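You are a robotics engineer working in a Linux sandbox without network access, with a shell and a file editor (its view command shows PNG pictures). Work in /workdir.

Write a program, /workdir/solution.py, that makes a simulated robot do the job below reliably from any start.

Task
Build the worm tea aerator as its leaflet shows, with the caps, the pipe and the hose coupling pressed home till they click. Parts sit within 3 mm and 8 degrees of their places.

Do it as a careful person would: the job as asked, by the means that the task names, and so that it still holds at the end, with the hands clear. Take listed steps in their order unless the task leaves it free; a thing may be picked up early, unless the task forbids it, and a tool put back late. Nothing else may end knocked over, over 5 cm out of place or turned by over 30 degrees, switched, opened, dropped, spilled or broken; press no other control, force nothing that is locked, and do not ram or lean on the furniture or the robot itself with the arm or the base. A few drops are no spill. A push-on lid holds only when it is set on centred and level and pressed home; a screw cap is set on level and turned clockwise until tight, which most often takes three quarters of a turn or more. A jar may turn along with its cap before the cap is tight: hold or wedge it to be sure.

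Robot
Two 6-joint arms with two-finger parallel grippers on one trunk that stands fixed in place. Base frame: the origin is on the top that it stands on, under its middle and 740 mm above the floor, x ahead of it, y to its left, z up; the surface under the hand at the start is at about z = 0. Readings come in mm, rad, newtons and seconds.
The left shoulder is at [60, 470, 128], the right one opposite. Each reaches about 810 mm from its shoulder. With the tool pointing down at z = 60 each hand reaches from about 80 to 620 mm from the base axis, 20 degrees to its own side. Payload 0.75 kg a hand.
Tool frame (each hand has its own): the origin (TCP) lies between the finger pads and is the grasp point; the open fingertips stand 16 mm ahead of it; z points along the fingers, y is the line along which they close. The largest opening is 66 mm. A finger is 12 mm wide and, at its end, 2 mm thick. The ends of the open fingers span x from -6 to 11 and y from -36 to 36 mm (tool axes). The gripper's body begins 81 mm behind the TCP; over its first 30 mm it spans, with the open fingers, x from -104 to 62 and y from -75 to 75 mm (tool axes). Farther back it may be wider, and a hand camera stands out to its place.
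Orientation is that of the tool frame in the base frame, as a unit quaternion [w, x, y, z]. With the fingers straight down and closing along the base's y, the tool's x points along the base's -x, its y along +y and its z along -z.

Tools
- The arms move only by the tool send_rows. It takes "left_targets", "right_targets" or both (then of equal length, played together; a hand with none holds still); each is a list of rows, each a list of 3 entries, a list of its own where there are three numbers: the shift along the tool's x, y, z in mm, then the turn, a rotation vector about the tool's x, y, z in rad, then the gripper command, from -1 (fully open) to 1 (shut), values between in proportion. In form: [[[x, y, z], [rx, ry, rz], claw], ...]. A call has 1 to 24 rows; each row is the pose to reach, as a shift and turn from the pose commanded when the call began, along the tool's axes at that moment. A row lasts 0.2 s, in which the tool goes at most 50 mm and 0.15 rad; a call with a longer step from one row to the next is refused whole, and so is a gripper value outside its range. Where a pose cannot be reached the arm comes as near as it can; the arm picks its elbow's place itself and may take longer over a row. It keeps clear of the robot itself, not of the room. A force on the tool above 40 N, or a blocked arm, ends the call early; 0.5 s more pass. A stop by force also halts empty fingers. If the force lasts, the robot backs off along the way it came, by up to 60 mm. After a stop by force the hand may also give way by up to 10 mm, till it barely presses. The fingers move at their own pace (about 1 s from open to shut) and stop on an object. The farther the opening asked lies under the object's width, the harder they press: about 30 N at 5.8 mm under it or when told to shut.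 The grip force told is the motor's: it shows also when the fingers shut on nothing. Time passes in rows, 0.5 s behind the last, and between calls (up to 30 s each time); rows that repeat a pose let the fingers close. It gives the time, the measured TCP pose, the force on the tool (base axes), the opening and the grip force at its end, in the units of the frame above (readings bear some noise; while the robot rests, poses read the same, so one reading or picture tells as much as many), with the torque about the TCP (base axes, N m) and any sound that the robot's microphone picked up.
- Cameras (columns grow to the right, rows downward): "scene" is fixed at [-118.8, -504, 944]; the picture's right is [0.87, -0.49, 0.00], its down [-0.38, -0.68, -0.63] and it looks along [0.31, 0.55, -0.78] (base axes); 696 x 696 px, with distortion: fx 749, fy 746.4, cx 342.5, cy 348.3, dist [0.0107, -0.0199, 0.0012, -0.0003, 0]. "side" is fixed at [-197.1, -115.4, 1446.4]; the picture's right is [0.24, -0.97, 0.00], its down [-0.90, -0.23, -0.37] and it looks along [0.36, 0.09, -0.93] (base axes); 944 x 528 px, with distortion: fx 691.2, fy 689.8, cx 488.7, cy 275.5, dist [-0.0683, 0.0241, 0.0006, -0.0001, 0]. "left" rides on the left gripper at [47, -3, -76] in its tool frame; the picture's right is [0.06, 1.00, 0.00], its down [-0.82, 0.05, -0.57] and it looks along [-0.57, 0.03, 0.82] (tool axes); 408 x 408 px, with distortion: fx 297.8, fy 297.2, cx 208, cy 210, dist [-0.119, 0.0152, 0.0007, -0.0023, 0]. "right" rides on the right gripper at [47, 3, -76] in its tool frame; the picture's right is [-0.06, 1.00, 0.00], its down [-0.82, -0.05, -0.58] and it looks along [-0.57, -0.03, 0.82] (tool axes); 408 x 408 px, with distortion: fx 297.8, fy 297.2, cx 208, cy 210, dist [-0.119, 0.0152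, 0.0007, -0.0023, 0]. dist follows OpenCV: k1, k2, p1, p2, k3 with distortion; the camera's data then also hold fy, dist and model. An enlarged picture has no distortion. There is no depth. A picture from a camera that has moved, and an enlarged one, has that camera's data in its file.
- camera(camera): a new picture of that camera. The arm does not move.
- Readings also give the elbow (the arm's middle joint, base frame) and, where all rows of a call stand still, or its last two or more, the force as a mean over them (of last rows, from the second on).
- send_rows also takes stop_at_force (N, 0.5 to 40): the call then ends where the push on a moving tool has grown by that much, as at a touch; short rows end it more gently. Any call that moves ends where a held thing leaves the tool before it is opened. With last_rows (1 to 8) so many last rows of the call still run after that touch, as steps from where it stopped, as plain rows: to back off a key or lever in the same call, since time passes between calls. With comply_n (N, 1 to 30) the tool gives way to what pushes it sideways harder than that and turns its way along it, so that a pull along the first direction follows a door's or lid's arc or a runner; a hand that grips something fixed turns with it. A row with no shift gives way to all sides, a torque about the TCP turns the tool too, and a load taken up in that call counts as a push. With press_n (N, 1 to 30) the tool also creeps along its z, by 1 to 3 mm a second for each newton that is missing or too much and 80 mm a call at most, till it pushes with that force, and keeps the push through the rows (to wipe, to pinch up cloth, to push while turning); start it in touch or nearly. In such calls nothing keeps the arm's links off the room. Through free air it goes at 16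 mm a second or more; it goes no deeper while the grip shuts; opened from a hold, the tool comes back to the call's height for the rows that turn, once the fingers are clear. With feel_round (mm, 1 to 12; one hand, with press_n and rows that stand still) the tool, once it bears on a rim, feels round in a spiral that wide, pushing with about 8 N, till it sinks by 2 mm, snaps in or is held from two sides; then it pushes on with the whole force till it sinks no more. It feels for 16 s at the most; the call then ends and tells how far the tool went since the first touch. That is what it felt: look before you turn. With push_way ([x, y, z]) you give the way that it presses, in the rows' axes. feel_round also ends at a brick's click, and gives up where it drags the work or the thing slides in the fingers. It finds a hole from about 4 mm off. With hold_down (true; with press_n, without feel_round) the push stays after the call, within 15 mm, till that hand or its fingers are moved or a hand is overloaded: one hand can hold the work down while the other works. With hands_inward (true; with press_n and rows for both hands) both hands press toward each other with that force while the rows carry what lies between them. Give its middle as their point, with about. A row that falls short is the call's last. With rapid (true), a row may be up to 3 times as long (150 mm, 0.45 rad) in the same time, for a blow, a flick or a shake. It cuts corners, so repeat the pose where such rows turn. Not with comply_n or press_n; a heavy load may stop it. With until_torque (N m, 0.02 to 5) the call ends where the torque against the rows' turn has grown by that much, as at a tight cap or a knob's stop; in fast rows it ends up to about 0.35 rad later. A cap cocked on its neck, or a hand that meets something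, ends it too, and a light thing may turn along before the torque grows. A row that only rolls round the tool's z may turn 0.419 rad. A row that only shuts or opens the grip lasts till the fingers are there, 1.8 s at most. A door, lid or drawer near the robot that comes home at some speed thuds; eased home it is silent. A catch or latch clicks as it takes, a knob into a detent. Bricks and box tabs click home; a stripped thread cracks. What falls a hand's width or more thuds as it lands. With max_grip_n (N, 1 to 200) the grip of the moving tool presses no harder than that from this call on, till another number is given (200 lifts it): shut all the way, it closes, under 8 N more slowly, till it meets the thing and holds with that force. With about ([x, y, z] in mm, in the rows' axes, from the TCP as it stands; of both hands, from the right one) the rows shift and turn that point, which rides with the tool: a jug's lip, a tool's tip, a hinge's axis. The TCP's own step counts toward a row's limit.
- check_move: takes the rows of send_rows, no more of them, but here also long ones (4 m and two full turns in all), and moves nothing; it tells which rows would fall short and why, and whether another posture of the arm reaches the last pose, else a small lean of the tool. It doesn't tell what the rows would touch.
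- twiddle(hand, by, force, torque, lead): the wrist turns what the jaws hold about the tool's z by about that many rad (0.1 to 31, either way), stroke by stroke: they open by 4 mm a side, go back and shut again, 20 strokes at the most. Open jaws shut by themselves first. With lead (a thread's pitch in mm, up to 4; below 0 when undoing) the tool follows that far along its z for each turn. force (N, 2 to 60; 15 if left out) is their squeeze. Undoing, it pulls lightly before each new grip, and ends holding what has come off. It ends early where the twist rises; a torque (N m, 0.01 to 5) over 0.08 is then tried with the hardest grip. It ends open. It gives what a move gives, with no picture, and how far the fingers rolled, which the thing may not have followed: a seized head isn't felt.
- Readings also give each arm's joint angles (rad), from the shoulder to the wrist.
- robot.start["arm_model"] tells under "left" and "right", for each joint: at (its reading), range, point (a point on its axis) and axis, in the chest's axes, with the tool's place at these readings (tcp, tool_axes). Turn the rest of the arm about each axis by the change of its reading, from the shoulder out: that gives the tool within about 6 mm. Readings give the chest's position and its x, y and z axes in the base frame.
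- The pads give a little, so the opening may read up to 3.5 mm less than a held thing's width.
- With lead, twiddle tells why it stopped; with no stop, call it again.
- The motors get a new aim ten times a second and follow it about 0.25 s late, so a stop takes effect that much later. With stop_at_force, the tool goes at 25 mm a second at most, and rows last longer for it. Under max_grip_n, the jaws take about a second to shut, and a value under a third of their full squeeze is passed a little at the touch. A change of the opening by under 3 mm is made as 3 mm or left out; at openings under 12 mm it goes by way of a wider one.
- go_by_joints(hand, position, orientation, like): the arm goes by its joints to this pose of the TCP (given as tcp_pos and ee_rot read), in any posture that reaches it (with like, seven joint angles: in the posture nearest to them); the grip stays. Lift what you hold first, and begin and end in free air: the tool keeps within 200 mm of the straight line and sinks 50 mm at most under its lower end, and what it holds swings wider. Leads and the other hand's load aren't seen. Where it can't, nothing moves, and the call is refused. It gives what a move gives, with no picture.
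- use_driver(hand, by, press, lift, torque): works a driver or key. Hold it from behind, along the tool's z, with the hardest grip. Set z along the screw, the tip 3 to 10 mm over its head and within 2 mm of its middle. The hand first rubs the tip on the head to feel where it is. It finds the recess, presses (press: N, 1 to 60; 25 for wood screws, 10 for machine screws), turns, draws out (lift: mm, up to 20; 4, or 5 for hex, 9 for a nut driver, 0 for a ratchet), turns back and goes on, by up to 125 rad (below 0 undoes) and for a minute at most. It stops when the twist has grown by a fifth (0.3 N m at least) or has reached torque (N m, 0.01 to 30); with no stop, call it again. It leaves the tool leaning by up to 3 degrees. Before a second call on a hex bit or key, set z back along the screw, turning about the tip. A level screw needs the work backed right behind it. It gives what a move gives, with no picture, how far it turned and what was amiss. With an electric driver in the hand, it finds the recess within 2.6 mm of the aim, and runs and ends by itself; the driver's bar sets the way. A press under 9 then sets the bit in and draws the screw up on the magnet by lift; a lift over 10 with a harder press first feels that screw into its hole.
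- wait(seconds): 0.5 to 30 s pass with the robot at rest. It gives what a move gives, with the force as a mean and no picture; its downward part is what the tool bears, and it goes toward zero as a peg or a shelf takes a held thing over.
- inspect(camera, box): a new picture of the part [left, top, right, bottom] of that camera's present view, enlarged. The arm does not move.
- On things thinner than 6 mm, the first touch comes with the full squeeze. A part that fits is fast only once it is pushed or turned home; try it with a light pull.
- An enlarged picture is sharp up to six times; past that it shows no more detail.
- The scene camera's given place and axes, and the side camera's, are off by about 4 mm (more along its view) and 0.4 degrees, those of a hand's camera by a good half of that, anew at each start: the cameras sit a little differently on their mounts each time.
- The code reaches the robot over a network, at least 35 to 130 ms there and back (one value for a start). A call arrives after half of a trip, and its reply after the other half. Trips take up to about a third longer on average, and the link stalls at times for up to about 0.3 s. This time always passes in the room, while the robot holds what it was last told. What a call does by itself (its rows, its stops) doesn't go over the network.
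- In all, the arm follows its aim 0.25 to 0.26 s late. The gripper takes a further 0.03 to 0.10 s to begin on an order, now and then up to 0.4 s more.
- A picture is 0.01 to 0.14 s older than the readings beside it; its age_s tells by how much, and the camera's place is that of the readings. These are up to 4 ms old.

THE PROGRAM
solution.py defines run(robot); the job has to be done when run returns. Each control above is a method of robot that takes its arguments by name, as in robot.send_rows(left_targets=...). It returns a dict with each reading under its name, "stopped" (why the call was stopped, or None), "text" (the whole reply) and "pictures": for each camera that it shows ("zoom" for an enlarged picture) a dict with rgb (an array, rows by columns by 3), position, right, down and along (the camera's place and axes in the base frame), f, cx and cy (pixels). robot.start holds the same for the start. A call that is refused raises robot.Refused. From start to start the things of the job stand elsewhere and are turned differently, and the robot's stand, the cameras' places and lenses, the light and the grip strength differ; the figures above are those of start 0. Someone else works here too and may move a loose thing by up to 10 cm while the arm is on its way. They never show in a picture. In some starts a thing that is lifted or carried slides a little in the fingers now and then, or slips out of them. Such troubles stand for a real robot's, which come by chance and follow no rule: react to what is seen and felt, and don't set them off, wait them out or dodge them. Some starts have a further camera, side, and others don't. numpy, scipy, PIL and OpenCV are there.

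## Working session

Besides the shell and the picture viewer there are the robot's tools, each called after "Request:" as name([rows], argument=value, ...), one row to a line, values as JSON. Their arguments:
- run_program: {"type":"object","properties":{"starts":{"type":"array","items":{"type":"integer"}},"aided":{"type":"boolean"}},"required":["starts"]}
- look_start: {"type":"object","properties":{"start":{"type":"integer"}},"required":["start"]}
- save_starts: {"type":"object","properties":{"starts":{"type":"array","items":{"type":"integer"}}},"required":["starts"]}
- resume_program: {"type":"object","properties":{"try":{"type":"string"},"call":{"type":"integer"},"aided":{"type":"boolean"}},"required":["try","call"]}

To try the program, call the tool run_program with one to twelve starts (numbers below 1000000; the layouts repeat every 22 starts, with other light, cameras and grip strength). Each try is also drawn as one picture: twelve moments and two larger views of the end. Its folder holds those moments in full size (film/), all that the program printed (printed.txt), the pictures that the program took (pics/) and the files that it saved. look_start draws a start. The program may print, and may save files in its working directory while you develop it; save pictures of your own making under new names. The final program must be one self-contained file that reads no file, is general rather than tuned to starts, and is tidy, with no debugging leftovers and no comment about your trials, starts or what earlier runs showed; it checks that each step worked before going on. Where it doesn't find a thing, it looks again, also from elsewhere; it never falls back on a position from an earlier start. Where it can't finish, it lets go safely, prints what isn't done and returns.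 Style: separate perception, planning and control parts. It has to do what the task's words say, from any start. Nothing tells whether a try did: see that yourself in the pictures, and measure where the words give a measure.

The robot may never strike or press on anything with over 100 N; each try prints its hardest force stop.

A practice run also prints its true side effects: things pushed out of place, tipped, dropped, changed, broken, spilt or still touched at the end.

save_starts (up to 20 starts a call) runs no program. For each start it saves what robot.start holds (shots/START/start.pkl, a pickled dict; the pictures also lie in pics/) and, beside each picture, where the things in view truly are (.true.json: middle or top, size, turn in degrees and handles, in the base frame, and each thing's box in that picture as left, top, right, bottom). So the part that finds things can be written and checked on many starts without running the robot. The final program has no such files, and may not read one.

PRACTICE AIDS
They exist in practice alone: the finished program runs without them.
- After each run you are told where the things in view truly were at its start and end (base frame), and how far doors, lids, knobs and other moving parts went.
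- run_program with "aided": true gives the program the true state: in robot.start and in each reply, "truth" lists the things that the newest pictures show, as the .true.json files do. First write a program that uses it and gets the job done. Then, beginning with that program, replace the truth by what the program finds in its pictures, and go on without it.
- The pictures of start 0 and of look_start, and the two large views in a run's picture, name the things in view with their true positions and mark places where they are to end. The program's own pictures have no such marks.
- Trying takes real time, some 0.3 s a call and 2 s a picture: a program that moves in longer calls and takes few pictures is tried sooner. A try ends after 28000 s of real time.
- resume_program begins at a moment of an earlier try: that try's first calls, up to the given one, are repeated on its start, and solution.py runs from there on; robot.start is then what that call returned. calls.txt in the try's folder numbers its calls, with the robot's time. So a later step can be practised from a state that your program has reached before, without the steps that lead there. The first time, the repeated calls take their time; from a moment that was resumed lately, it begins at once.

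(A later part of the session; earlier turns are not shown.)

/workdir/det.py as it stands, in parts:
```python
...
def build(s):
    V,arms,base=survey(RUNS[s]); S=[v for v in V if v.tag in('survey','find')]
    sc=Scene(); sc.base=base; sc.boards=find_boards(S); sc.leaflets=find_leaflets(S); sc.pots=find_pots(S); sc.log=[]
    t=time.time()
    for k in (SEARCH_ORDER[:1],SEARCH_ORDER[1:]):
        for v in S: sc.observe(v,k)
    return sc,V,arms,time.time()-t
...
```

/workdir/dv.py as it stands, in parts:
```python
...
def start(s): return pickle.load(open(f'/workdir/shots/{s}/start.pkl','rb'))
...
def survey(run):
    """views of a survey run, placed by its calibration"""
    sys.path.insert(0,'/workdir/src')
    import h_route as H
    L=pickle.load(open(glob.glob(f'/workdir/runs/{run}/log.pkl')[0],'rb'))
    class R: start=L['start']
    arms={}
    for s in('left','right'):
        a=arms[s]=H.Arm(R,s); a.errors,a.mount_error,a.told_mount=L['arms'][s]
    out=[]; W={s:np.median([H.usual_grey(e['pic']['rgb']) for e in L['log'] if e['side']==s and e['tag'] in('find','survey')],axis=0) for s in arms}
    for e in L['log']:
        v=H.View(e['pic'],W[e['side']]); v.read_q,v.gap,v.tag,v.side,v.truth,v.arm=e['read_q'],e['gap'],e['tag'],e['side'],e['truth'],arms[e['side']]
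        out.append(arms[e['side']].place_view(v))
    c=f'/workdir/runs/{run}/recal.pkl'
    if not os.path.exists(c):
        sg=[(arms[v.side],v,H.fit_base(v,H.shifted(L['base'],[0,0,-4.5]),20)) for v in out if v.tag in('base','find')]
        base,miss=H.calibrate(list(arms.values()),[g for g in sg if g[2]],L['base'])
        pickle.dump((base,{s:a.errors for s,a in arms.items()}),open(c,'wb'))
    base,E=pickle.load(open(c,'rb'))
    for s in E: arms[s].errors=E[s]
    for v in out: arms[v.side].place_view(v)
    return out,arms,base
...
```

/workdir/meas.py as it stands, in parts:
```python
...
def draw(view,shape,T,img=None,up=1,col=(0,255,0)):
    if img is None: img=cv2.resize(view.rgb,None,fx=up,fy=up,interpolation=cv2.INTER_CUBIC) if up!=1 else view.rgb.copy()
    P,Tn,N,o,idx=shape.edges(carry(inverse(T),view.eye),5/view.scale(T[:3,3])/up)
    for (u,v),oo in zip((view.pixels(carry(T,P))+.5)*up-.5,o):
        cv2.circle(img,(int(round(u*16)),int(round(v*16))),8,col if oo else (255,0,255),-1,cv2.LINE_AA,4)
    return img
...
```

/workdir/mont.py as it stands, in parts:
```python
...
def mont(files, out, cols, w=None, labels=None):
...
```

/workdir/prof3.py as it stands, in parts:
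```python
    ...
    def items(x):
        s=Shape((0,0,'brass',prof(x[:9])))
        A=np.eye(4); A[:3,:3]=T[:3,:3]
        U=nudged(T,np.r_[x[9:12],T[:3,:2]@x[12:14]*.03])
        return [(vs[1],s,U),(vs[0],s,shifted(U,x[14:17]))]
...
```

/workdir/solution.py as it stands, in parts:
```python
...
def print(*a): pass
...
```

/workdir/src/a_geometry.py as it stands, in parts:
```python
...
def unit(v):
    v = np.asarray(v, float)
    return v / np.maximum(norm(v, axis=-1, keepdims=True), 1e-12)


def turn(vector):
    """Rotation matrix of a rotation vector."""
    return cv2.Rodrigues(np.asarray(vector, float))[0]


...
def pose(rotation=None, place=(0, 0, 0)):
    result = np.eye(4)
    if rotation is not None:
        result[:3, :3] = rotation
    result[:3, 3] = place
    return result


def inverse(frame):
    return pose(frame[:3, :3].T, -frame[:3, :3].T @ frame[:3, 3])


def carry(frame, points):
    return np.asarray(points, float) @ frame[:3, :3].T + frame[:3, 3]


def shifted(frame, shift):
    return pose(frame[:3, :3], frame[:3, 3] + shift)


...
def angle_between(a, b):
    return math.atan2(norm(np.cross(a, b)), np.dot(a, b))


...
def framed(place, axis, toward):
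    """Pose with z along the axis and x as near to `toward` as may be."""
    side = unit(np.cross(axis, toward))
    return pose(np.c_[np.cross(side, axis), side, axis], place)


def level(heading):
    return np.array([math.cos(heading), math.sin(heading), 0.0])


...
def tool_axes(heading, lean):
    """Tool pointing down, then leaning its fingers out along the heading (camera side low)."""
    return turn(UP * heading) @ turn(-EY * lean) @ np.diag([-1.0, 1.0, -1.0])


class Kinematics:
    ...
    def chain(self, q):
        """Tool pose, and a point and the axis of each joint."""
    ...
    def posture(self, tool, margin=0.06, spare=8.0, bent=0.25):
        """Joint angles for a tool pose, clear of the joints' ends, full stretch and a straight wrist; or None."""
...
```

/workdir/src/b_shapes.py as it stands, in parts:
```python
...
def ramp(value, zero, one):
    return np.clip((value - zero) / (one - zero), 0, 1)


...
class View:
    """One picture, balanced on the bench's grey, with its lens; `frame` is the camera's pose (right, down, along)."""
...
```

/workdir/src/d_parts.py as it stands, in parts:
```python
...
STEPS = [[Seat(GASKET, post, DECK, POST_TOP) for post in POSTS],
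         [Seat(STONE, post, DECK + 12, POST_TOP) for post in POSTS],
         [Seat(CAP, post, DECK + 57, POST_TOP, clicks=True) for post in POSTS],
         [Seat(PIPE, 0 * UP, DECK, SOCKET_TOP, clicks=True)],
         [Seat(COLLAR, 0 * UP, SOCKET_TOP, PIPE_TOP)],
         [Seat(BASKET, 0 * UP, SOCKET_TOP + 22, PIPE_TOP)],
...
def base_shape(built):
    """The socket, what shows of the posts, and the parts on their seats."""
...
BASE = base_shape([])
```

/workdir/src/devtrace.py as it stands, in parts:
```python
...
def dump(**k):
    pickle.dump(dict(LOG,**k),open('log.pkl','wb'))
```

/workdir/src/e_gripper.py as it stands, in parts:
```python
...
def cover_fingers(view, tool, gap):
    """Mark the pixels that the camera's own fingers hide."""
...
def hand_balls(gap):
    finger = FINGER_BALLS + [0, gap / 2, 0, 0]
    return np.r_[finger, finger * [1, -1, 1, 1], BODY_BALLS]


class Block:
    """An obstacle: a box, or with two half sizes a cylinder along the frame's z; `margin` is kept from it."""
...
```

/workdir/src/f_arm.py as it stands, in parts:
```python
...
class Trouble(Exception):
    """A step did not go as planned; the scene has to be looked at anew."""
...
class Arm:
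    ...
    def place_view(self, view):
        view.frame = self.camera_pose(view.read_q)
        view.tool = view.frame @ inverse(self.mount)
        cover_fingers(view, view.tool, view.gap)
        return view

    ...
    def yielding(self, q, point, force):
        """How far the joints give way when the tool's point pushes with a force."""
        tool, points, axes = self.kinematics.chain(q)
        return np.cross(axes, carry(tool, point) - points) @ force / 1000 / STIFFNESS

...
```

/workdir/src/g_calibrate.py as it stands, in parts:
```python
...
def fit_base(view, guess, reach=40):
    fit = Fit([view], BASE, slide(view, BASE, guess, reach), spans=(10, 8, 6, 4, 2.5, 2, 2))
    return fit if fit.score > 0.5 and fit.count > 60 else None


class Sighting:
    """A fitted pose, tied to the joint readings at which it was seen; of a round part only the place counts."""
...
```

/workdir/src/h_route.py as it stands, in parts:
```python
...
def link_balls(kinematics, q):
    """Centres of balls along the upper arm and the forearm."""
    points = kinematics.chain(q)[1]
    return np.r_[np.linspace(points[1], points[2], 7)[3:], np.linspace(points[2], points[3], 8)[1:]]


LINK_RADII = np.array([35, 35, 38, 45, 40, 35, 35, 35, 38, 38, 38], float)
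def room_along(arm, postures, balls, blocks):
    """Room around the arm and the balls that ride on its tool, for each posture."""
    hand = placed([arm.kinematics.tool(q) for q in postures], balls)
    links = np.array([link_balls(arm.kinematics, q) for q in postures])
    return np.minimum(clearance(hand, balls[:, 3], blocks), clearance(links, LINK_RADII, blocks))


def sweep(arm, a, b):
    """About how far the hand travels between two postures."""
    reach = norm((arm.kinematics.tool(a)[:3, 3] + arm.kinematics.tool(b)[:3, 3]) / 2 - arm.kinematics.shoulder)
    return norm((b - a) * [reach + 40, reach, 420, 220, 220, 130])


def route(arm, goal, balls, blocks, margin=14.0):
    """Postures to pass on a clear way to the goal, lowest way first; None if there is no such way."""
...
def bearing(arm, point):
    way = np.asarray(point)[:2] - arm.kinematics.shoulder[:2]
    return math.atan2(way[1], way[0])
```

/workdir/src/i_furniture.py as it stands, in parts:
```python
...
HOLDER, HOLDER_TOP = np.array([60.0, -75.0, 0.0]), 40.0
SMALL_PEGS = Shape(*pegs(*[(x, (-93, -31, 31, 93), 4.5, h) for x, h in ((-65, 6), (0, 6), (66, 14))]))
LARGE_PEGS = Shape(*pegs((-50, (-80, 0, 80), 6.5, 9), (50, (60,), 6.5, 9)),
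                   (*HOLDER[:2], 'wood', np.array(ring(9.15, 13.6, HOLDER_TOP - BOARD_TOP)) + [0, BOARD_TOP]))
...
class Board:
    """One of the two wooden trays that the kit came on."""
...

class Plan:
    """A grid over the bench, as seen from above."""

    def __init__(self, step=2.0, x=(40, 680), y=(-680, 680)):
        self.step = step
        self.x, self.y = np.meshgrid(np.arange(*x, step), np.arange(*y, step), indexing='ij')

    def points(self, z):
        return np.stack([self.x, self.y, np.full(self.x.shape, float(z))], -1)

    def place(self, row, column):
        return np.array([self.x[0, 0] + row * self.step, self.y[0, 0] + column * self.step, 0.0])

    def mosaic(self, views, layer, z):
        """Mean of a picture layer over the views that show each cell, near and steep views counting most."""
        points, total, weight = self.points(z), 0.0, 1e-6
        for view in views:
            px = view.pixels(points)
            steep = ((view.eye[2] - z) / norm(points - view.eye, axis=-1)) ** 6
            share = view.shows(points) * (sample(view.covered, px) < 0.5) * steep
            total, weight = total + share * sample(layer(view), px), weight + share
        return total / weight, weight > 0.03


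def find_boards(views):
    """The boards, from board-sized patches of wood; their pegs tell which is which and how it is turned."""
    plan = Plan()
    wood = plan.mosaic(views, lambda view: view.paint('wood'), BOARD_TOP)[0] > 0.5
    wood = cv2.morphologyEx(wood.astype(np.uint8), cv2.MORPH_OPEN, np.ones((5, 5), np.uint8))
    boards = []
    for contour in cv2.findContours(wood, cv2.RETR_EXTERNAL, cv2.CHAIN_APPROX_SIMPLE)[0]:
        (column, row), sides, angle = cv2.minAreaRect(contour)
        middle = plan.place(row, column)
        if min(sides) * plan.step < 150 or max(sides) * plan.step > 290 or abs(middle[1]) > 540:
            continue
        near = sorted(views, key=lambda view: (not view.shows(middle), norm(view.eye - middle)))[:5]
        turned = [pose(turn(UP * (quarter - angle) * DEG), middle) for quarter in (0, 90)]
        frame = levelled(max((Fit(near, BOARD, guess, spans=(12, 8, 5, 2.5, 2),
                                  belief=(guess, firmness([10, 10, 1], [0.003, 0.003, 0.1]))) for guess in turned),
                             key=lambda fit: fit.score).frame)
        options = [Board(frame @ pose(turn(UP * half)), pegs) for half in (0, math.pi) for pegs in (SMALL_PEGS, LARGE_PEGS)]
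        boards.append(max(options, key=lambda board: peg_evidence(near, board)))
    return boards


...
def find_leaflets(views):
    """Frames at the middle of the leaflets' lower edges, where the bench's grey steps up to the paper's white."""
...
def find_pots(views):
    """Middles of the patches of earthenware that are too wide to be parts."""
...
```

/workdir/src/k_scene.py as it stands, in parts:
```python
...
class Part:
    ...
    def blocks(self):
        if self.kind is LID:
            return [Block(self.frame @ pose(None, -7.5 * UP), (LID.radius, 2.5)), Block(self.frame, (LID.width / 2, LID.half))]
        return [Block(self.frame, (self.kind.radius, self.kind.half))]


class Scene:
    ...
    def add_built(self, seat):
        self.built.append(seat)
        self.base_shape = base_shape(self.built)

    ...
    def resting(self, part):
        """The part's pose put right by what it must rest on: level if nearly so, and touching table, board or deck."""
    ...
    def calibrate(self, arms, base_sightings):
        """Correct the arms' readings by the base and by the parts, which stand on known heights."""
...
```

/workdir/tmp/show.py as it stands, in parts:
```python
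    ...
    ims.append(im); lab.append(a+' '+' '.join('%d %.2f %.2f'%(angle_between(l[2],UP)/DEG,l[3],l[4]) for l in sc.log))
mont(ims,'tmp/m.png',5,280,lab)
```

```bash
cd /workdir && cat > src/l_grasp.py <<'E'
from k_scene import *  # DEV

# ======================================================================================
# Planning: how to hold a part, take it and put it on
# ======================================================================================

PAD_MIDDLE = 2.0
FINGERTIPS = np.array([[6.5, 0, 15.7], [-2.0, 0, 15.7]])
LEANS = np.array([0, 10, 20, 30, 38, 45, 52, 59, -12, -24, -36]) * DEG
TURNING_LEANS = np.array([-140, -130, -120, -90, -60, -45, 45, 60, 90, 120, 130, 140]) * DEG
HEADINGS = np.arange(-180, 180, 15) * DEG
STAND_OFF, LIFT, HOVER = 42.0, 38.0, 22.0


def grip(kind, lean, depth, rise=0.0):
    """Tool pose in the part's frame: leaning against its axis, with the axis `depth` ahead of the TCP."""
    axes, pad = tool_axes(0, lean), np.array([PAD_MIDDLE, 0, depth])
    tips = ((FINGERTIPS - pad) @ axes.T)[:, 2]
    height = np.clip(kind.grip_best, kind.grip_low + 1.5 - min(tips.min(), 0), kind.half - 1.5 - max(tips.max(), 0))
    return pose(axes, UP * (height + rise * np.sign(math.cos(lean))) - axes @ pad)


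def padded_hand(gap):
    """The hand's balls, with some room to spare around its body."""
    balls = hand_balls(gap)
    balls[:, 3] += np.clip(-balls[:, 2] / 25, 0, 3)
    return balls


def strain(arm, q):
    """How awkward a posture is: twisted, near a joint's end, near full stretch or near a singular place."""
    limits, wrist = arm.kinematics.limits, arm.kinematics.chain(q)[1][3] - arm.kinematics.shoulder
    spare = np.minimum(q - limits[:, 0], limits[:, 1] - q).min()
    return (0.35 * q[3] ** 2 + 0.08 * q[5] ** 2 + 2 * ramp(spare, 0.25, 0.06) + 1.5 * ramp(q[4], 0.6, 0.25)
            + 1.5 * ramp(norm(wrist), 570, 598) + 2 * ramp(norm(wrist[:2]), 130, 50))


def cheapest(options, rest):
    """The best of (cost, option) once `rest` has added its share; it returns (extra cost, result) or None."""
    best = None
    for cost, option in sorted(options, key=lambda item: item[0]):
        if best and cost >= best.cost:
            break
        found = rest(option)
        if found and (not best or cost + found[0] < best.cost):
            best = found[1]
            best.cost = cost + found[0]
    return best


class Plan3:
    """A tool pose to reach, with what goes with it."""

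    def __init__(self, arm, tool, **details):
        self.arm, self.tool, self.cost = arm, tool, 0.0
        self.__dict__.update(details)


class Planner:
    """Chooses grasps and ways of putting down that the arm can reach without touching anything else."""

    def __init__(self, scene, arms):
        self.scene, self.arms = scene, arms

    def things(self, arm, without=None):
        """Obstacles for an arm: those of the scene and the other arm."""
        found = self.scene.things(without)
        for other in self.arms:
            if other is not arm:
                balls = np.c_[link_balls(other.kinematics, other.q), LINK_RADII]
                found += [Block(pose(None, ball[:3]), (ball[3], ball[3])) for ball in balls]
                found.append(Block(other.tool @ pose(None, (-20, 0, -92)), (88, 78, 108)))
        return found

    def way(self, arm, tool, held=None):
        """Postures that lead to a tool pose, with a part in the hand or none."""
        balls = hand_balls(arm.gap)
        if held:
            balls = np.r_[balls, np.c_[carry(held.frame, held.kind.balls[:, :3]), held.kind.balls[:, 3]]]
        goal = arm.kinematics.posture(tool, margin=0.03, spare=3.0, bent=0.15)
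        found = None if goal is None else route(arm, goal, balls, self.scene.floors() + self.things(arm))
        if found is None:
            raise Trouble('no clear way')
        return found

    @staticmethod
    def postures(arm, tools):
        """Postures for tool poses, as far as each is in reach and near the one before."""
        found = []
        for tool in tools:
            q = arm.kinematics.posture(tool)
            if q is None or found and np.abs(q - found[-1]).max() > 0.8:
                break
            found.append(q)
        return found

    def taking(self, arm, part, use, leans=LEANS, near=None):
        """The best grasp of a part. `use(grip)` plans what is done with it next; `near` is a posture to stay close to."""
        kind, rest = part.kind, self.scene.resting(part)
        floors, things = self.scene.floors(), self.things(arm, part)
        own = Part(kind, rest).blocks()
        toward = -UP if abs(rest[2, 2]) < 0.999 else level(bearing(arm, part.middle))
        options, uses = [], {}
        for side in (1, -1) if kind.either_way else (1,):
            for lean, heading in itertools.product(leans, HEADINGS):
                frame = framed(rest[:3, 3], side * rest[:3, 2], toward) @ pose(turn(UP * heading))
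                tool = frame @ grip(kind, lean, 6.0)
                q = arm.kinematics.posture(tool) if tool[2, 2] < -0.5 and abs(tool[2, 1]) < 0.5 else None
                if q is not None:
                    cost = strain(arm, q) + 4 * tool[2, 1] ** 2 + (0 if near is None else min(sweep(arm, q, near) / 200, 0.7))
                    options.append((cost, (frame, lean)))

        def rest_of(option):
            frame, lean = option
            for extra, depth, rise, spare in GRIP_VARIANTS:
                if depth < 6 and kind.grip_high - kind.grip_low < 30:
                    continue
                hold = grip(kind, lean, depth, rise)
                if (lean, depth) not in uses:
                    uses[lean, depth] = use(hold)
                if not uses[lean, depth]:
                    continue
                tool, opening = frame @ hold, min(kind.width + spare, WIDE_OPEN)
                back = unit(0.25 * UP - tool[:3, 2])
                way = self.postures(arm, [shifted(tool, back * d) for d in np.linspace(0, STAND_OFF, 5)])
                lifted = self.postures(arm, [tool, shifted(tool, lift_of(kind, frame))])
                if len(way) < 5 or len(lifted) < 2:
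                    return None
                hand = padded_hand(opening)
                if room_along(arm, way[:1], hand, floors)[0] < 0.7 or room_along(arm, way, hand, own).min() < 0.5:
                    continue
                room = room_along(arm, way + lifted[1:], hand, things).min()
                if room > 1.5:
                    plan = Plan3(arm, tool, part=part, grip=hold, rest=rest, opening=opening, back=back, lean=lean)
                    return extra + 1.5 * ramp(room, 8, 1.5) + uses[lean, depth].cost, plan
            return None
        return cheapest(options, rest_of)

    def putting(self, arm, kind, hold, target, travel=0.0, presses=False, without=None, near=None):
        """The best way to bring a part, held with the tool at `hold` in its frame, down onto a target pose.

        It slides `travel` mm from the first touch; where the hand cannot follow so far, it is let go `drop` mm early."""
        floors, things = self.scene.floors(), self.things(arm, without)
        heights = np.linspace(travel + HOVER, 0, int((travel + HOVER) / 7) + 2)
        most = 0.0 if presses else max(travel - 22, 0.0)
        hand = padded_hand(min(kind.width + RELEASE, WIDE_OPEN))
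        options = []
        for heading in HEADINGS + bearing(arm, target[:3, 3]):
            tool = pose(turn(UP * heading) @ target[:3, :3], target[:3, 3]) @ hold
            q = arm.kinematics.posture(shifted(tool, UP * heights[0])) if tool[2, 2] < -0.48 else None
            if q is not None:
                give = np.abs(arm.yielding(q, carry(inverse(hold), kind.mouth), -UP * (30 if presses else 10)))
                cost = strain(arm, q) + 8 * (give[3] + give[5]) + (0 if near is None else min(sweep(arm, q, near) / 100, 1.5))
                options.append((cost, tool))

        def rest_of(tool):
            way = self.postures(arm, [shifted(tool, UP * h) for h in heights])
            room = room_along(arm, way, hand, things)
            free = (room > 1.0) & (room_along(arm, way, hand, floors) > 0.7)
            count = int(np.argmin(np.r_[free, False]))
            if not count or heights[count - 1] > most:
                return None
            while count > 1 and room[count - 1] < 3 and heights[count - 2] <= most and heights[count - 1] > 0:
                count -= 1
            drop = heights[count - 1]
            return drop / 25 + ramp(room[:count].min(), 4, 1), Plan3(arm, tool, drop=drop)
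        return cheapest(options, rest_of)

    def seating(self, arm, seat, hold, without=None, near=None):
        """The best way onto a seat; grips that hide the part's mouth or tip it out of the picture cost more."""
        plan = self.putting(arm, seat.kind, hold, shifted(np.eye(4), carry(self.scene.base, seat.frame[:3, 3])),
                            seat.travel, seat.clicks, without, near)
        if plan:
            lean = math.atan2(-hold[2, 0], -hold[2, 2])
            plan.cost += 0.7 * ((lean - seat.kind.lean) / (30 * DEG)) ** 2
        return plan

    def direct(self, parts, seat, near=None, arms=None):
        """The best grasp from which one of the parts can go straight onto the seat."""
        plans = [self.taking(arm, part, lambda hold: self.seating(arm, seat, hold, part), near=near)
                 for part in parts for arm in arms or self.arms if norm((part.middle - arm.kinematics.shoulder)[:2]) < 760]
        return min(filter(None, plans), key=lambda plan: plan.cost, default=None)


RELEASE = 9.0
GRIP_VARIANTS = ((0, 3, 0, 13), (0.1, 9, 0, 13), (0.5, 9, 1.5, 13), (0.9, 9, 0, 8), (1.3, 9, 3, 13), (1.5, 9, 1.5, 8))


def lift_of(kind, frame):
    """The first move after the grip: the pipe is drawn out of its holder, all else goes straight up."""
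    standing = kind is PIPE and abs(frame[2, 2]) > 0.9
    return frame[:3, 2] * np.sign(frame[2, 2]) * (LIFT + 20) if standing else UP * LIFT
E
sed -i 's/class Plan:/class Grid:/; s/plan = Plan(/grid = Grid(/; s/plan\.\(mosaic\|place\|step\)/grid.\1/g' src/i_furniture.py; sed -i 's/Plan3/Plan/g' src/l_grasp.py
cat > plan1.py <<'E'
from det import *
from l_grasp import *
def scene(s):
    f='tmp/scene%d.pkl'%s
    if not os.path.exists(f):
        sc,V,arms,t=build(s)
        sg=[(v,fit_base(v,sc.base,20)) for v in V if v.tag in('base','find')]
        sc.calibrate(list(arms.values()),[Sighting(v,f,True) for v,f in sg if f])
        for v in V: arms[v.side].place_view(v)
        S=[v for v in V if v.tag in('survey','find')]
        pickle.dump(dict(base=sc.base,boards=[(b.frame,b.pegs is LARGE_PEGS) for b in find_boards(S)],leaf=find_leaflets(S),pots=find_pots(S),loose=[(p.kind.name,p.frame) for p in sc.loose],arms={k:(a.errors,a.mount_error,a.told_mount) for k,a in arms.items()}),open(f,'wb'))
    D=pickle.load(open(f,'rb')); sc=Scene(); K={st[0].kind.name:st[0].kind for st in STEPS}
    sc.base,sc.leaflets,sc.pots=D['base'],D['leaf'],D['pots']; sc.boards=[Board(f,LARGE_PEGS if l else SMALL_PEGS) for f,l in D['boards']]
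    sc.loose=[Part(K[n],f) for n,f in D['loose'] if abs(f[1,3])<590]
    sc.loose+=[Part(PIPE,pose(None,carry(b.frame,HOLDER)+UP*91.5)) for b in sc.boards if b.pegs is LARGE_PEGS]
    class R: start=start(s)
    arms=[Arm(R,k) for k in('left','right')]
    for a in arms:
        a.errors,a.mount_error,a.told_mount=D['arms'][a.side]
        a.read_q=a.kinematics.posture(pose(tool_axes(0,-10*DEG),a.kinematics.shoulder*[1,1,0]+[220,0,270]))
    return sc,arms
if __name__=='__main__':
  for s in map(int,sys.argv[1:]):
    sc,arms=scene(s); P=Planner(sc,arms); t=time.time(); out=[]
    for seats in STEPS:
        kind=seats[0].kind; o=[]
        for seat in sorted(seats,key=lambda st:-norm(carry(sc.base,st.frame[:3,3])-arms[0].kinematics.shoulder)):
            parts=[p for p in sc.loose if p.kind is kind]
            pl=P.direct(parts,seat)
            if pl is None: o.append('NONE(%s)'%','.join('%d'%(angle_between(p.axis,UP)/DEG) for p in parts)); parts and sc.loose.remove(max(parts,key=lambda p:angle_between(p.axis,UP)))
            else:
                sc.loose.remove(pl.part); pu=P.seating(pl.arm,seat,pl.grip)
                o.append('%s l%d c%.1f d%d'%(pl.arm.side[0],round(pl.lean/DEG),pl.cost,pu.drop))
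            sc.add_built(seat)
        out.append(kind.name[:4]+': '+', '.join(o))
    print(s,'%.0fs'%(time.time()-t),' | '.join(out))
E
python3 plan1.py 0 2 7 8 10 18 > tmp/o1 2>&1 & python3 plan1.py 1 3 6 13 14 15 > tmp/o2 2>&1; wait; cat tmp/o1 tmp/o2
```

```text
0 30s gask: l l10 c0.3 d0, l l10 c0.3 d0, l l10 c0.3 d0, l l0 c0.6 d0 | ston: l l20 c0.2 d0, l l10 c0.2 d0, l l10 c0.2 d0, l l10 c0.2 d0 | cap: l l10 c0.6 d0, l l10 c0.7 d0, l l10 c0.8 d0, l l0 c1.4 d0 | pipe: r l20 c0.2 d0 | coll: r l30 c0.8 d13 | bask: r l38 c0.6 d0 | lid: r l30 c0.6 d0 | coup: NONE(90)
2 29s gask: l l30 c0.4 d0, l l20 c0.1 d0, l l10 c0.3 d0, l l10 c0.4 d0 | ston: l l38 c0.7 d0, l l20 c0.2 d0, l l20 c0.1 d0, l l10 c0.2 d0 | cap: l l30 c1.0 d0, l l20 c0.7 d0, l l10 c0.7 d0, NONE(178) | pipe: r l20 c0.0 d0 | coll: r l30 c1.2 d13 | bask: NONE(177) | lid: r l10 c0.6 d0 | coup: NONE()
7 29s gask: l l30 c0.2 d0, l l20 c0.1 d0, l l10 c0.3 d0, l l10 c0.3 d0 | ston: l l38 c0.7 d0, l l20 c0.2 d0, l l10 c0.2 d0, l l52 c2.9 d0 | cap: r l20 c0.5 d0, l l20 c0.8 d0, l l10 c0.7 d0, l l10 c0.7 d0 | pipe: r l20 c0.0 d0 | coll: r l30 c1.2 d13 | bask: r l20 c0.0 d0 | lid: r l10 c0.5 d0 | coup: r l45 c0.9 d0
8 32s gask: l l30 c0.6 d0, l l20 c0.3 d0, l l10 c0.3 d0, l l20 c1.1 d0 | ston: l l30 c0.4 d0, l l20 c0.2 d0, l l52 c2.4 d0, l l45 c3.6 d0 | cap: r l20 c0.5 d0, l l20 c0.6 d0, l l10 c0.7 d0, NONE(179) | pipe: r l20 c0.0 d0 | coll: r l30 c1.2 d13 | bask: r l20 c0.0 d0 | lid: r l20 c0.3 d0 | coup: NONE(89)
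10 53s gask: l l20 c0.3 d0, r l30 c0.2 d0, l l10 c0.3 d0, l l10 c0.3 d0 | ston: l l20 c0.0 d0, l l10 c0.2 d0, l l10 c0.2 d0, l l52 c3.3 d0 | cap: r l30 c0.5 d0, l l10 c0.7 d0, l l10 c0.8 d0, l l-24 c2.7 d0 | pipe: r l20 c0.0 d0 | coll: r l52 c4.8 d20 | bask: NONE(168) | lid: r l20 c0.4 d0 | coup: r l45 c0.4 d0
18 21s gask: l l30 c0.5 d0, l l20 c0.2 d0, l l10 c0.3 d0, l l20 c0.3 d0 | ston: r l30 c0.1 d0, l l20 c0.1 d0, l l10 c0.2 d0, l l52 c2.4 d0 | cap: r l20 c0.6 d0, l l20 c0.7 d0, l l10 c0.6 d0, NONE(178) | pipe: r l20 c0.0 d0 | coll: r l30 c1.2 d13 | bask: r l20 c0.0 d0 | lid: r l10 c0.3 d0 | coup: NONE(91)
1 29s gask: l l30 c0.4 d0, l l20 c0.2 d0, l l20 c0.2 d0, l l20 c0.3 d0 | ston: l l30 c0.2 d0, l l20 c0.0 d0, l l20 c0.2 d0, l l52 c5.0 d0 | cap: r l30 c0.5 d0, l l20 c0.7 d0, l l10 c0.6 d0, l l10 c0.7 d0 | pipe: r l20 c0.0 d0 | coll: r l30 c1.0 d13 | bask: r l30 c0.2 d0 | lid: r l30 c0.6 d0 | coup: r l45 c1.2 d0
3 30s gask: l l20 c0.1 d0, l l10 c0.3 d0, l l10 c0.3 d0, l l20 c0.4 d0 | ston: l l20 c0.1 d0, l l20 c0.1 d0, l l10 c0.2 d0, NONE(87) | cap: r l20 c0.5 d0, l l10 c0.6 d0, l l10 c0.6 d0, l l10 c0.7 d0 | pipe: r l10 c0.0 d0 | coll: r l30 c0.7 d13 | bask: r l30 c0.3 d0 | lid: r l20 c0.7 d0 | coup: r l45 c0.6 d0
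6 25s gask: l l30 c0.1 d0, l l20 c0.2 d0, r l20 c0.2 d0, l l20 c0.2 d0 | ston: l l30 c0.4 d0, l l20 c0.2 d0, l l10 c0.2 d0, l l20 c0.2 d0 | cap: l l30 c1.0 d0, l l20 c0.8 d0, l l10 c0.7 d0, NONE(177) | pipe: r l20 c0.0 d0 | coll: r l30 c1.2 d13 | bask: r l20 c0.0 d0 | lid: r l20 c0.6 d0 | coup: r l52 c2.6 d0
13 31s gask: l l30 c0.3 d0, l l20 c0.2 d0, l l20 c0.3 d0, l l10 c0.4 d0 | ston: l l30 c0.3 d0, l l20 c0.1 d0, l l20 c0.1 d0, l l10 c0.2 d0 | cap: l l30 c1.0 d0, l l20 c0.8 d0, l l10 c0.6 d0, l l10 c0.7 d0 | pipe: r l20 c0.0 d0 | coll: r l30 c0.8 d13 | bask: r l30 c0.2 d0 | lid: r l30 c0.6 d0 | coup: NONE(89)
14 30s gask: l l20 c0.1 d0, l l10 c0.3 d0, l l10 c0.4 d0, NONE(0,86) | ston: l l20 c0.0 d0, l l20 c0.1 d0, l l20 c0.1 d0, l l10 c0.2 d0 | cap: l l20 c0.7 d0, l l10 c0.6 d0, l l10 c0.6 d0, NONE(90) | pipe: r l30 c0.2 d0 | coll: l l30 c1.2 d13 | bask: r l45 c0.9 d0 | lid: r l38 c0.8 d0 | coup: r l45 c3.1 d0
15 33s gask: r l30 c0.6 d0, l l38 c0.3 d0, l l20 c0.2 d0, l l20 c0.3 d0 | ston: l l45 c0.5 d0, l l38 c0.6 d0, l l20 c0.4 d0, l l45 c2.0 d0 | cap: r l20 c0.5 d0, r l20 c0.6 d0, l l20 c0.7 d0, NONE(179) | pipe: r l10 c0.0 d0 | coll: r l30 c1.2 d13 | bask: r l20 c0.0 d0 | lid: r l10 c0.4 d0 | coup: r l38 c0.3 d0
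```

Request:
run_program(starts=[0,4], aided=true)

```text
start 0: the program ran to its end; ended at 550 s after 292 calls; force stops 0; side effects: none; picture: runs/009_start0/film.png
truly, at the start (base frame, mm): rubber gasket middle [288.0, 501.0, 6.0], turned -148.0 degrees; air stone middle [408.0, 496.0, 23.0], turned 101.0 degrees; rubber gasket middle [448.0, 339.0, 6.0], turned 68.0 degrees; air stone middle [357.0, 367.0, 32.0], turned -16.0 degrees; rubber gasket middle [444.0, 432.0, 6.0], turned 148.0 degrees; air stone middle [355.0, 490.0, 23.0], turned -20.0 degrees; rubber gasket middle [352.0, 243.0, 15.0], turned -11.0 degrees; air stone middle [285.0, 373.0, 32.0], turned -68.0 degrees; spacer collar middle [434.0, -76.0, 11.0], turned 46.0 degrees; mesh basket middle [328.0, -175.0, 49.0], turned -157.0 degrees; basket lid middle [205.0, -207.0, 18.0], turned -79.0 degrees; stone cap middle [201.0, 436.0, 9.0], turned -139.0 degrees; stone cap middle [196.0, 386.0, 9.0], turned -156.0 degrees; stone cap middle [202.0, 271.0, 9.0], turned 20.0 degrees; stone cap middle [226.0, 317.0, 18.0], turned 77.0 degrees; air pipe middle [368.0, -271.0, 92.0], turned -90.0 degrees
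truly, at the end (base frame, mm): rubber gasket middle [288.0, 501.0, 6.0], turned -148.0 degrees; air stone middle [276.0, 110.0, 50.0], turned 41.0 degrees; rubber gasket middle [448.0, 339.0, 6.0], turned 68.0 degrees; air stone middle [376.0, 109.0, 50.0], turned -44.0 degrees; rubber gasket middle [444.0, 432.0, 6.0], turned 148.0 degrees; air stone middle [276.0, 11.0, 50.0], turned -88.0 degrees; rubber gasket middle [375.0, 10.0, 33.0], turned -30.0 degrees; air stone middle [375.0, 10.0, 62.0], turned -101.0 degrees; spacer collar middle [434.0, -76.0, 11.0], turned 46.0 degrees; mesh basket middle [328.0, -175.0, 49.0], turned -157.0 degrees; basket lid middle [205.0, -207.0, 18.0], turned -79.0 degrees; stone cap middle [201.0, 436.0, 9.0], turned -139.0 degrees; stone cap middle [196.0, 386.0, 9.0], turned -156.0 degrees; stone cap middle [276.0, 111.0, 93.0], turned -30.0 degrees; stone cap middle [376.0, 110.0, 93.0], turned 65.0 degrees; air pipe middle [368.0, -271.0, 92.0], turned -90.0 degrees
trouble the gasket has moved
trouble the gasket has moved
trouble the gasket has moved
trouble the cap has moved
trouble the cap has moved

start 4: the program ran to its end; ended at 834 s after 461 calls; force stops 0; side effects: none; picture: runs/009_start4/film.png
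truly, at the start (base frame, mm): rubber gasket middle [393.0, 440.0, 6.0], turned 49.0 degrees; air stone middle [309.0, 439.0, 23.0], turned -33.0 degrees; rubber gasket middle [344.0, 301.0, 15.0], turned -172.0 degrees; air stone middle [407.0, 299.0, 23.0], turned -71.0 degrees; rubber gasket middle [326.0, 164.0, 13.0], turned 138.0 degrees; air stone middle [397.0, 145.0, 23.0], turned 102.0 degrees; rubber gasket middle [268.0, 361.0, 15.0], turned 131.0 degrees; air stone middle [343.0, 235.0, 32.0], turned -131.0 degrees; spacer collar middle [268.0, -330.0, 20.0], turned 42.0 degrees; mesh basket middle [352.0, -198.0, 49.0], turned -87.0 degrees; basket lid middle [154.0, -276.0, 16.0], turned 35.0 degrees; stone cap middle [155.0, 301.0, 13.0], turned 179.0 degrees; stone cap middle [145.0, 205.0, 9.0], turned -179.0 degrees; stone cap middle [209.0, 229.0, 18.0], turned -13.0 degrees; stone cap middle [216.0, 341.0, 18.0], turned -41.0 degrees; air pipe middle [317.0, -358.0, 92.0], turned -99.0 degrees
truly, at the end (base frame, mm): rubber gasket middle [325.0, 62.0, 33.0], turned -15.0 degrees; air stone middle [225.0, 61.0, 62.0], turned -93.0 degrees; rubber gasket middle [225.0, -38.0, 33.0], turned 148.0 degrees; air stone middle [325.0, 62.0, 62.0], turned -103.0 degrees; rubber gasket middle [325.0, -38.0, 33.0], turned 146.0 degrees; air stone middle [326.0, -38.0, 62.0], turned 82.0 degrees; rubber gasket middle [225.0, 62.0, 33.0], turned 105.0 degrees; air stone middle [226.0, -40.0, 62.0], turned -164.0 degrees; spacer collar middle [268.0, -330.0, 20.0], turned 42.0 degrees; mesh basket middle [352.0, -198.0, 49.0], turned -87.0 degrees; basket lid middle [154.0, -276.0, 16.0], turned 35.0 degrees; stone cap middle [224.0, 61.0, 94.0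], turned -83.0 degrees; stone cap middle [325.0, 62.0, 93.0], turned -164.0 degrees; stone cap middle [326.0, -38.0, 93.0], turned 29.0 degrees; stone cap middle [226.0, -39.0, 93.0], turned -41.0 degrees; air pipe middle [317.0, -358.0, 92.0], turned -99.0 degrees
```

```bash
cd /workdir; cut -c1-230 runs/009_start4/trace.txt | awk 'NR<=42 || NR>=100' | head -130
```

```text
  97.8 c63 v27 survey [('basket', (np.float64(350.0), np.float64(-197.0), np.float64(49.0)), 1), ('stone', (np.float64(396.0), np.float64(146.0), np.float64(23.0)), 1), ('gasket', (np.float64(325.0), np.float64(165.0), np.float64(
  97.8 c63 v27 take gasket [324.65 164.74  12.44] left lean 30.00 cost 0.17
 122.5 c67 v29    near look [ 0.26  0.08 -0.96] 0.18
 129.7 c71 v29    grasp miss [ 0.09 -1.48  2.65] [-0.   -0.7   1.15]
 131.3 c72 v29    gap 29.90 squeeze 11.10
 137.4 c75 v30    held 0.75 111 [-0.69 -0.3   0.61  0.11 -0.19 -0.06]
 137.4 c75 v30    over seat [-2.35 -1.31 31.67]
 144.4 c80 v31    held 0.73 112 [-0.5   0.21  0.95  0.1  -0.76 -0.05]
 144.4 c80 v31    over seat [ 0.71 -0.45  6.78]
 146.3 c81 v31    settled [0.04 0.11 2.21]
 148.7 c82 v31    sunk [ 0.8   0.   -8.68] force [-0.3  2.3 -1.3]
 151.7 c83 v31    down 0.00 [-0.29 -0.91  2.13] force [0.  0.1 0.2]
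 158.6 c87 v32    check 0.82 30 [-0.27 -0.24 -0.15  0.12  0.06 -0.  ]
 158.6 c87 v32 done gasket False -0.15
 158.6 c87 v32 take gasket [342.13 301.46  15.  ] left lean 10.00 cost 0.28
 169.2 c91 v34    near look [-0.01  0.08 -0.95] 0.00
 177.9 c96 v34    grasp miss [-1.66 -0.36  1.39] [ 3.   -0.97  1.87]
 179.4 c97 v34    gap 29.50 squeeze 11.90
 187.4 c100 v35    held 0.69 122 [-1.26  0.04  0.88  0.13 -1.09 -0.03]
 187.4 c100 v35    over seat [ 1.15 -4.02 34.05]
 192.9 c104 v36    held 0.65 123 [-0.23  0.06  0.31 -0.04 -0.16 -0.  ]
 192.9 c104 v36    over seat [ 0.61 -0.33  6.89]
 202.7 c110 v36    settled [-0.62  0.01  4.13]
 205.1 c111 v36    sunk [-0.86 -0.21 -2.46] force [-1.7  6.1  2.4]
 207.0 c113 v37    held 0.64 122 [ 0.36  0.08 -0.58 -0.07 -0.12  0.  ]
 207.0 c113 v37    over seat [ 0.6   0.14 14.89]
 216.9 c120 v38    held 0.64 122 [ 0.02 -0.01 -0.06  0.04  0.08 -0.02]
 216.9 c120 v38    over seat [1.12 0.14 7.74]
 226.8 c126 v38    settled [-0.32 -0.71  3.83]
 229.2 c127 v38    sunk [ 0.51 -0.22 -7.97] force [ 3.5 -6.5  3.9]
 231.9 c128 v38    down 0.00 [ 0.69 -0.61  0.44] force [ 2.2 -7.7  1.6]
 237.7 c132 v39    check 0.76 32 [ 0.01 -0.01 -0.12  0.05 -0.01 -0.  ]
 237.7 c132 v39 done gasket False -0.12
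 237.7 c132 v39 take gasket [390.93 440.3    6.  ] left lean 10.00 cost 0.29
 247.9 c136 v41    near look [ 0.48  0.06 -0.9 ] 0.00
 258.3 c142 v41    grasp miss [-0.35 -0.22  0.18] [-0.35 -0.22  0.18]
 259.9 c143 v41    gap 29.40 squeeze 11.30
 267.5 c146 v42    held 0.72 112 [-1.01  0.12  1.24 -0.05 -1.44  0.01]
 267.5 c146 v42    over seat [ 3.53 -2.49 28.74]
 271.4 c149 v43    held 0.69 112 [-0.12 -0.06  0.32  0.16 -0.52 -0.02]
 271.4 c149 v43    over seat [0.24 0.71 7.95]
 281.4 c155 v43    settled [-1.14  0.28  3.84]
 517.8 c288 v65    settled [ 0.58 -1.    4.9 ]
 520.2 c289 v65    sunk [-0.05  0.82 -7.88] force [-2.   3.5 -3.2]
 522.8 c290 v65    down 0.00 [-0.11  0.58  2.03] force [ 0.2 -2.  -0.2]
 528.6 c294 v66    check 0.90 35 [ 0.03  0.03 -0.22 -0.01  0.04 -0.  ]
 528.6 c294 v66 done stone False -0.22
 528.6 c294 v66 take stone [307.87 439.58  20.85] left lean 10.00 cost 0.18
 536.1 c298 v68    near look [-0.26 -0.02 -1.05] 0.00
 543.1 c301 v68    grasp miss [-0.68 -1.03  0.4 ] [ 0.97 -0.02  1.  ]
 544.3 c302 v68    gap 27.90 squeeze 19.10
 551.9 c305 v69    held 0.90 131 [-0.35 -0.02 -0.87  0.07  0.59 -0.01]
 551.9 c305 v69    over seat [ 1.28 -1.51 26.5 ]
 560.9 c311 v70    held 0.88 130 [ 0.01 -0.02 -0.07  0.02 -0.08 -0.  ]
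 560.9 c311 v70    over seat [-0.54 -0.06  7.97]
 570.9 c317 v70    settled [ 0.52 -0.35  3.16]
 573.3 c318 v70    sunk [ 0.58 -0.38 -9.62] force [ 1.5 -2.2  0.6]
 575.9 c319 v70    down 0.00 [ 0.16 -1.47  0.2 ] force [ 1.4 -5.   1.9]
 582.0 c323 v71    check 0.90 33 [ 0.04 -0.04  0.14  0.07  0.05 -0.  ]
 582.0 c323 v71 done stone False 0.14
 582.0 c323 v71 take cap [207.71 229.06  17.53] left lean 20.00 cost 0.74
 595.2 c327 v73    near look [-0.93 -0.79 -1.86] 0.00
 608.7 c334 v73    grasp miss [0.56 0.3  1.79] [ 0.48 -0.54  1.99]
 609.9 c335 v73    gap 23.10 squeeze 26.60
 618.7 c338 v74    held 0.66 102 [ 0.03  0.02 -1.02  0.05 -1.26 -0.01]
 618.7 c338 v74    over seat [-2.8  -0.06 24.93]
 625.6 c343 v75    held 0.67 102 [ 0.25  0.01 -0.34  0.16 -0.05 -0.05]
 625.6 c343 v75    over seat [-0.77  0.2   9.51]
 630.7 c346 v75    settled [-0.1  -0.16  1.91]
 632.9 c347 v75    sunk [ 0.83 -0.57 -8.91] force [ 0.   0.2 -0.2]
 635.6 c349 v75    press 6 [0.03 0.02 0.5 ] [0.03 0.13 0.09] force [ 1.4 -2.3  2.7]
 636.8 c350 v75    press 12 [-0.05  0.26  0.4 ] [0.13 0.08 0.1 ] force [ 1.3 -2.4  6.6]
 638.0 c351 v75    [left send_rows] heard: snap
 638.0 c351 v75    press 18 [-0.08  0.58 -0.19] [ 0.19  0.16 -0.06] force [ 4.4 -8.3 10. ]
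 639.1 c352 v75    press 24 [-0.67  1.45 -0.67] [ 0.45  0.42 -0.03] force [  9.8 -18.6  19.1]
 640.3 c353 v75    press 30 [-0.81  1.67 -0.86] [ 0.5   0.52 -0.04] force [ 10.1 -19.4  25.9]
 641.7 c354 v75    down 0.00 [-0.65  1.71 -0.87] force [ 4.6 -9.7  3.2]
 646.9 c358 v76    check 0.00 0 [-0.2  -0.17 -0.49  0.37  0.15 -0.  ]
 646.9 c358 v76 done cap False None
 646.9 c358 v76 take cap [248.39 293.35  14.78] left lean 10.00 cost 0.68
 660.4 c362 v78    near look [-0.74 -0.41 -1.89] 0.00
 672.0 c368 v78    grasp miss [ 0.94 -0.01  1.23] [ 1.06 -0.54  1.13]
 673.0 c369 v78    gap 22.80 squeeze 26.60
 680.8 c372 v79    held 0.70 104 [ 0.72  0.04  0.96  0.21  4.1  -0.05]
 680.8 c372 v79    over seat [-1.51  0.74 24.18]
 690.5 c378 v80    held 0.66 106 [ 0.3   0.02 -0.24  0.27 -1.69 -0.06]
 690.5 c378 v80    over seat [0.73 0.43 8.74]
 700.9 c384 v80    settled [-0.05 -0.64  3.09]
 703.3 c385 v80    sunk [ 0.57 -0.74 -7.62] force [ 0.3 -0.5  0.6]
 706.1 c387 v80    press 6 [-0.13  0.22  0.1 ] [ 0.12 -0.06  0.16] force [  4.2 -11.1   5. ]
 707.3 c388 v80    press 12 [-0.23  0.32 -0.1 ] [ 0.12 -0.06  0.16] force [  4.  -13.5  10.8]
 708.4 c389 v80    [left send_rows] heard: snap
 708.4 c389 v80    press 18 [-0.33  0.29 -0.9 ] [ 0.02 -0.02 -0.01] force [  4.9 -14.3  11.4]
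 709.6 c390 v80    press 24 [-0.58  0.46 -1.68] [ 0.24  0.11 -0.01] force [ 2.1 -7.3 14.1]
 710.8 c391 v80    press 30 [-0.91  1.37 -2.36] [ 0.57  0.18 -0.05] force [  3.2 -12.4  21.2]
 712.2 c392 v80    down 0.00 [-0.71  1.47 -2.46] force [ 1.9 -8.4 -1.4]
 717.4 c396 v81    check 0.60 42 [ 0.  0.  0. -0. -0. -0.]
 717.4 c396 v81 done cap False 0.00
 717.4 c396 v81 take cap [143.74 204.38   7.43] left lean 10.00 cost 0.64
 727.8 c400 v83    near look [-0.11  0.71 -1.62] 0.00
 736.2 c404 v83    grasp miss [ 0.39 -0.4   1.66] [ 0.32 -0.23  1.57]
 737.6 c405 v83    gap 22.50 squeeze 26.00
 744.6 c408 v84    held 0.71 103 [ 1.16 -0.05 -0.22  0.3   3.12 -0.07]
 744.6 c408 v84    over seat [ 1.18 -0.58 28.73]
 751.0 c412 v85    held 0.72 101 [ 0.31  0.03 -0.43  0.16  0.33 -0.04]
 751.0 c412 v85    over seat [-1.05 -0.52  7.71]
 753.4 c413 v85    settled [ 0.01 -0.06  3.3 ]
 755.7 c414 v85    sunk [ 1.   -0.88 -8.01] force [-0.8 -0.8 -0.9]
 758.5 c416 v85    press 6 [ 0.5  -0.58  1.49] [-0.04 -0.19 -0.12] force [-1.4  2.9 -1.2]
 759.7 c417 v85    press 12 [ 0.14 -0.54 -0.1 ] [ 0.07  0.01 -0.23] force [ 3.5 -8.2  5.7]
 760.8 c418 v85    press 18 [-0.04 -0.13 -0.7 ] [ 0.1 -0.1  0.2] force [  8.  -13.8  11. ]
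 762.0 c419 v85    [left send_rows] heard: snap
 762.0 c419 v85    press 24 [-0.17  0.28 -1.49] [ 0.14 -0.01  0.14] force [  6.7 -10.2  16.6]
 763.2 c420 v85    press 30 [-0.21  1.28 -1.88] [0.46 0.09 0.04] force [  9.5 -14.2  21. ]
 764.6 c421 v85    down 0.00 [-0.17  1.36 -1.97] force [-1.8  3.  -3.3]
 770.0 c425 v86    check 0.00 0 [ 0.08  0.07 -1.39  0.1   0.17  0.  ]
 770.0 c425 v86 done cap False None
 770.0 c425 v86 take cap [153.9  300.4   10.84] left lean 20.00 cost 0.90
 780.6 c429 v88    near look [-0.63  1.08 -1.84] 0.26
 787.5 c432 v88    grasp miss [ 0.31 -0.04  0.18] [ 0.31 -0.04  0.18]
 788.6 c433 v88    gap 22.60 squeeze 27.90
 798.2 c437 v89    held 0.66 95 [-0.24  0.12 -0.87  0.05 -1.33 -0.01]
 798.2 c437 v89    over seat [-0.49  0.28 26.26]
 806.6 c443 v90    held 0.65 94 [ 0.27  0.03 -0.36 -0.    0.11  0.  ]
 806.6 c443 v90    over seat [0.42 1.29 7.17]
 816.7 c449 v90    settled [ 0.54 -1.51  4.55]
 819.1 c450 v90    sunk [ 0.59 -0.47 -8.14] force [ 0.3 -1.4  0.3]
 821.8 c452 v90    press 6 [0.39 0.24 0.36] [-0.19 -0.19 -0.16] force [ 0.  -1.2 -1.1]
 823.0 c453 v90    press 12 [0.3  0.34 0.16] [-0.19 -0.19 -0.16] force [ 4.  -8.4  3.7]
 824.2 c454 v90    press 18 [0.31 1.11 0.27] [ 0.08  0.06 -0.13] force [ 3.3 -8.4 10.5]
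```

```bash
cd /workdir && ls runs/009_start4/pics | grep png | sed -n '4,12p' | tr '\n' ' '; cat > lg.py <<'E'
"""lg.py run v1 v2 ... : overlays of logged fits"""
from meas import *
import n_job as J
from n_job import *
KN={st[0].kind.name:st[0].kind for st in STEPS}
class Run:
    def __init__(s,name):
        s.dir=glob.glob('/workdir/runs/'+name)[0]; s.L=pickle.load(open(s.dir+'/log.pkl','rb'))
        s.files=[f for f in sorted(glob.glob(s.dir+'/pics/*.png'),key=lambda f:int(os.path.basename(f).split('_')[0])) if not os.path.basename(f).startswith('000_')]
    def view(s,i):
        e=s.L['views'][i]; v=View(dict(e['pic'],rgb=np.array(Image.open(s.files[i]).convert('RGB'))),e['bench'])
        v.frame,v.tool,v.gap,v.marks,v.truth,v.read_q,v.side=e['frame'],e['tool'],e['gap'],e['marks'],e['truth'],e['read_q'],e['side']
        cover_fingers(v,v.tool,v.gap); return v
    def shape(s,m):
        if m[0]=='base':
            b=s.L.get('built'); return base_shape([STEPS[i][j] for i,j in b[:m[4]]]) if b else BASE
        return KN[m[0].replace('held ','')].shape
    def overlay(s,i,up=1):
        v=s.view(i); im=cv2.resize(v.rgb,None,fx=up,fy=up,interpolation=cv2.INTER_CUBIC)
        for m in v.marks: draw(v,s.shape(m),m[1],im,up)
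        return im,'%d '%i+' '.join('%s %.2f'%(m[0][:4],m[2]) for m in v.marks)[:50]
if __name__=='__main__':
    R=None; out=[]
    for a in sys.argv[1:]:
        if 'start' in a: R=Run(a)
        elif a[0]=='r': out.append((R.view(int(a[1:])).rgb,a))
        else: out.append(R.overlay(int(a)))
    mont([o[0] for o in out],'tmp/m.png',min(len(out),4),408 if len(out)<5 else 360,[o[1] for o in out])
E
grep -B3 TROUBLE runs/009_start0/trace.txt | cut -c1-150; python3 lg.py 009_start4 28 29 30 31 32 73 74 75
```

```text
000_side.png 006_left.png 009_zoom.png 011_zoom.png 014_zoom.png 016_zoom.png 019_zoom.png 021_zoom.png 025_left.png  158.2 c86 v30    check 0.75 34 [ 0.07  0.06  0.19 -0.11 -0.04 -0.  ]
 158.2 c86 v30 done gasket False 0.19
 158.2 c86 v30 take gasket [442.81 342.5    6.04] left lean 10.00 cost 0.28
 169.9 c90 v32 TROUBLE the gasket has moved
 169.9 c90 v32 take gasket [442.34 342.13   6.56] left lean 10.00 cost 0.28
 178.8 c94 v34 TROUBLE the gasket has moved
 178.8 c94 v34 take gasket [442.32 342.32   6.52] left lean 10.00 cost 0.28
 187.6 c98 v36 TROUBLE the gasket has moved
--
 410.5 c220 v58    check 0.75 14 [-0.27  0.49 -7.27  0.88  0.45  0.  ]
 410.5 c220 v58 done stone False -7.27
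 410.5 c220 v58 take cap [220.54 317.44  16.48] left lean 10.00 cost 0.63
 422.7 c224 v60 TROUBLE the cap has moved
 422.7 c224 v60 take cap [221.65 317.13  15.46] left lean 10.00 cost 0.63
 433.4 c228 v62 TROUBLE the cap has moved
```

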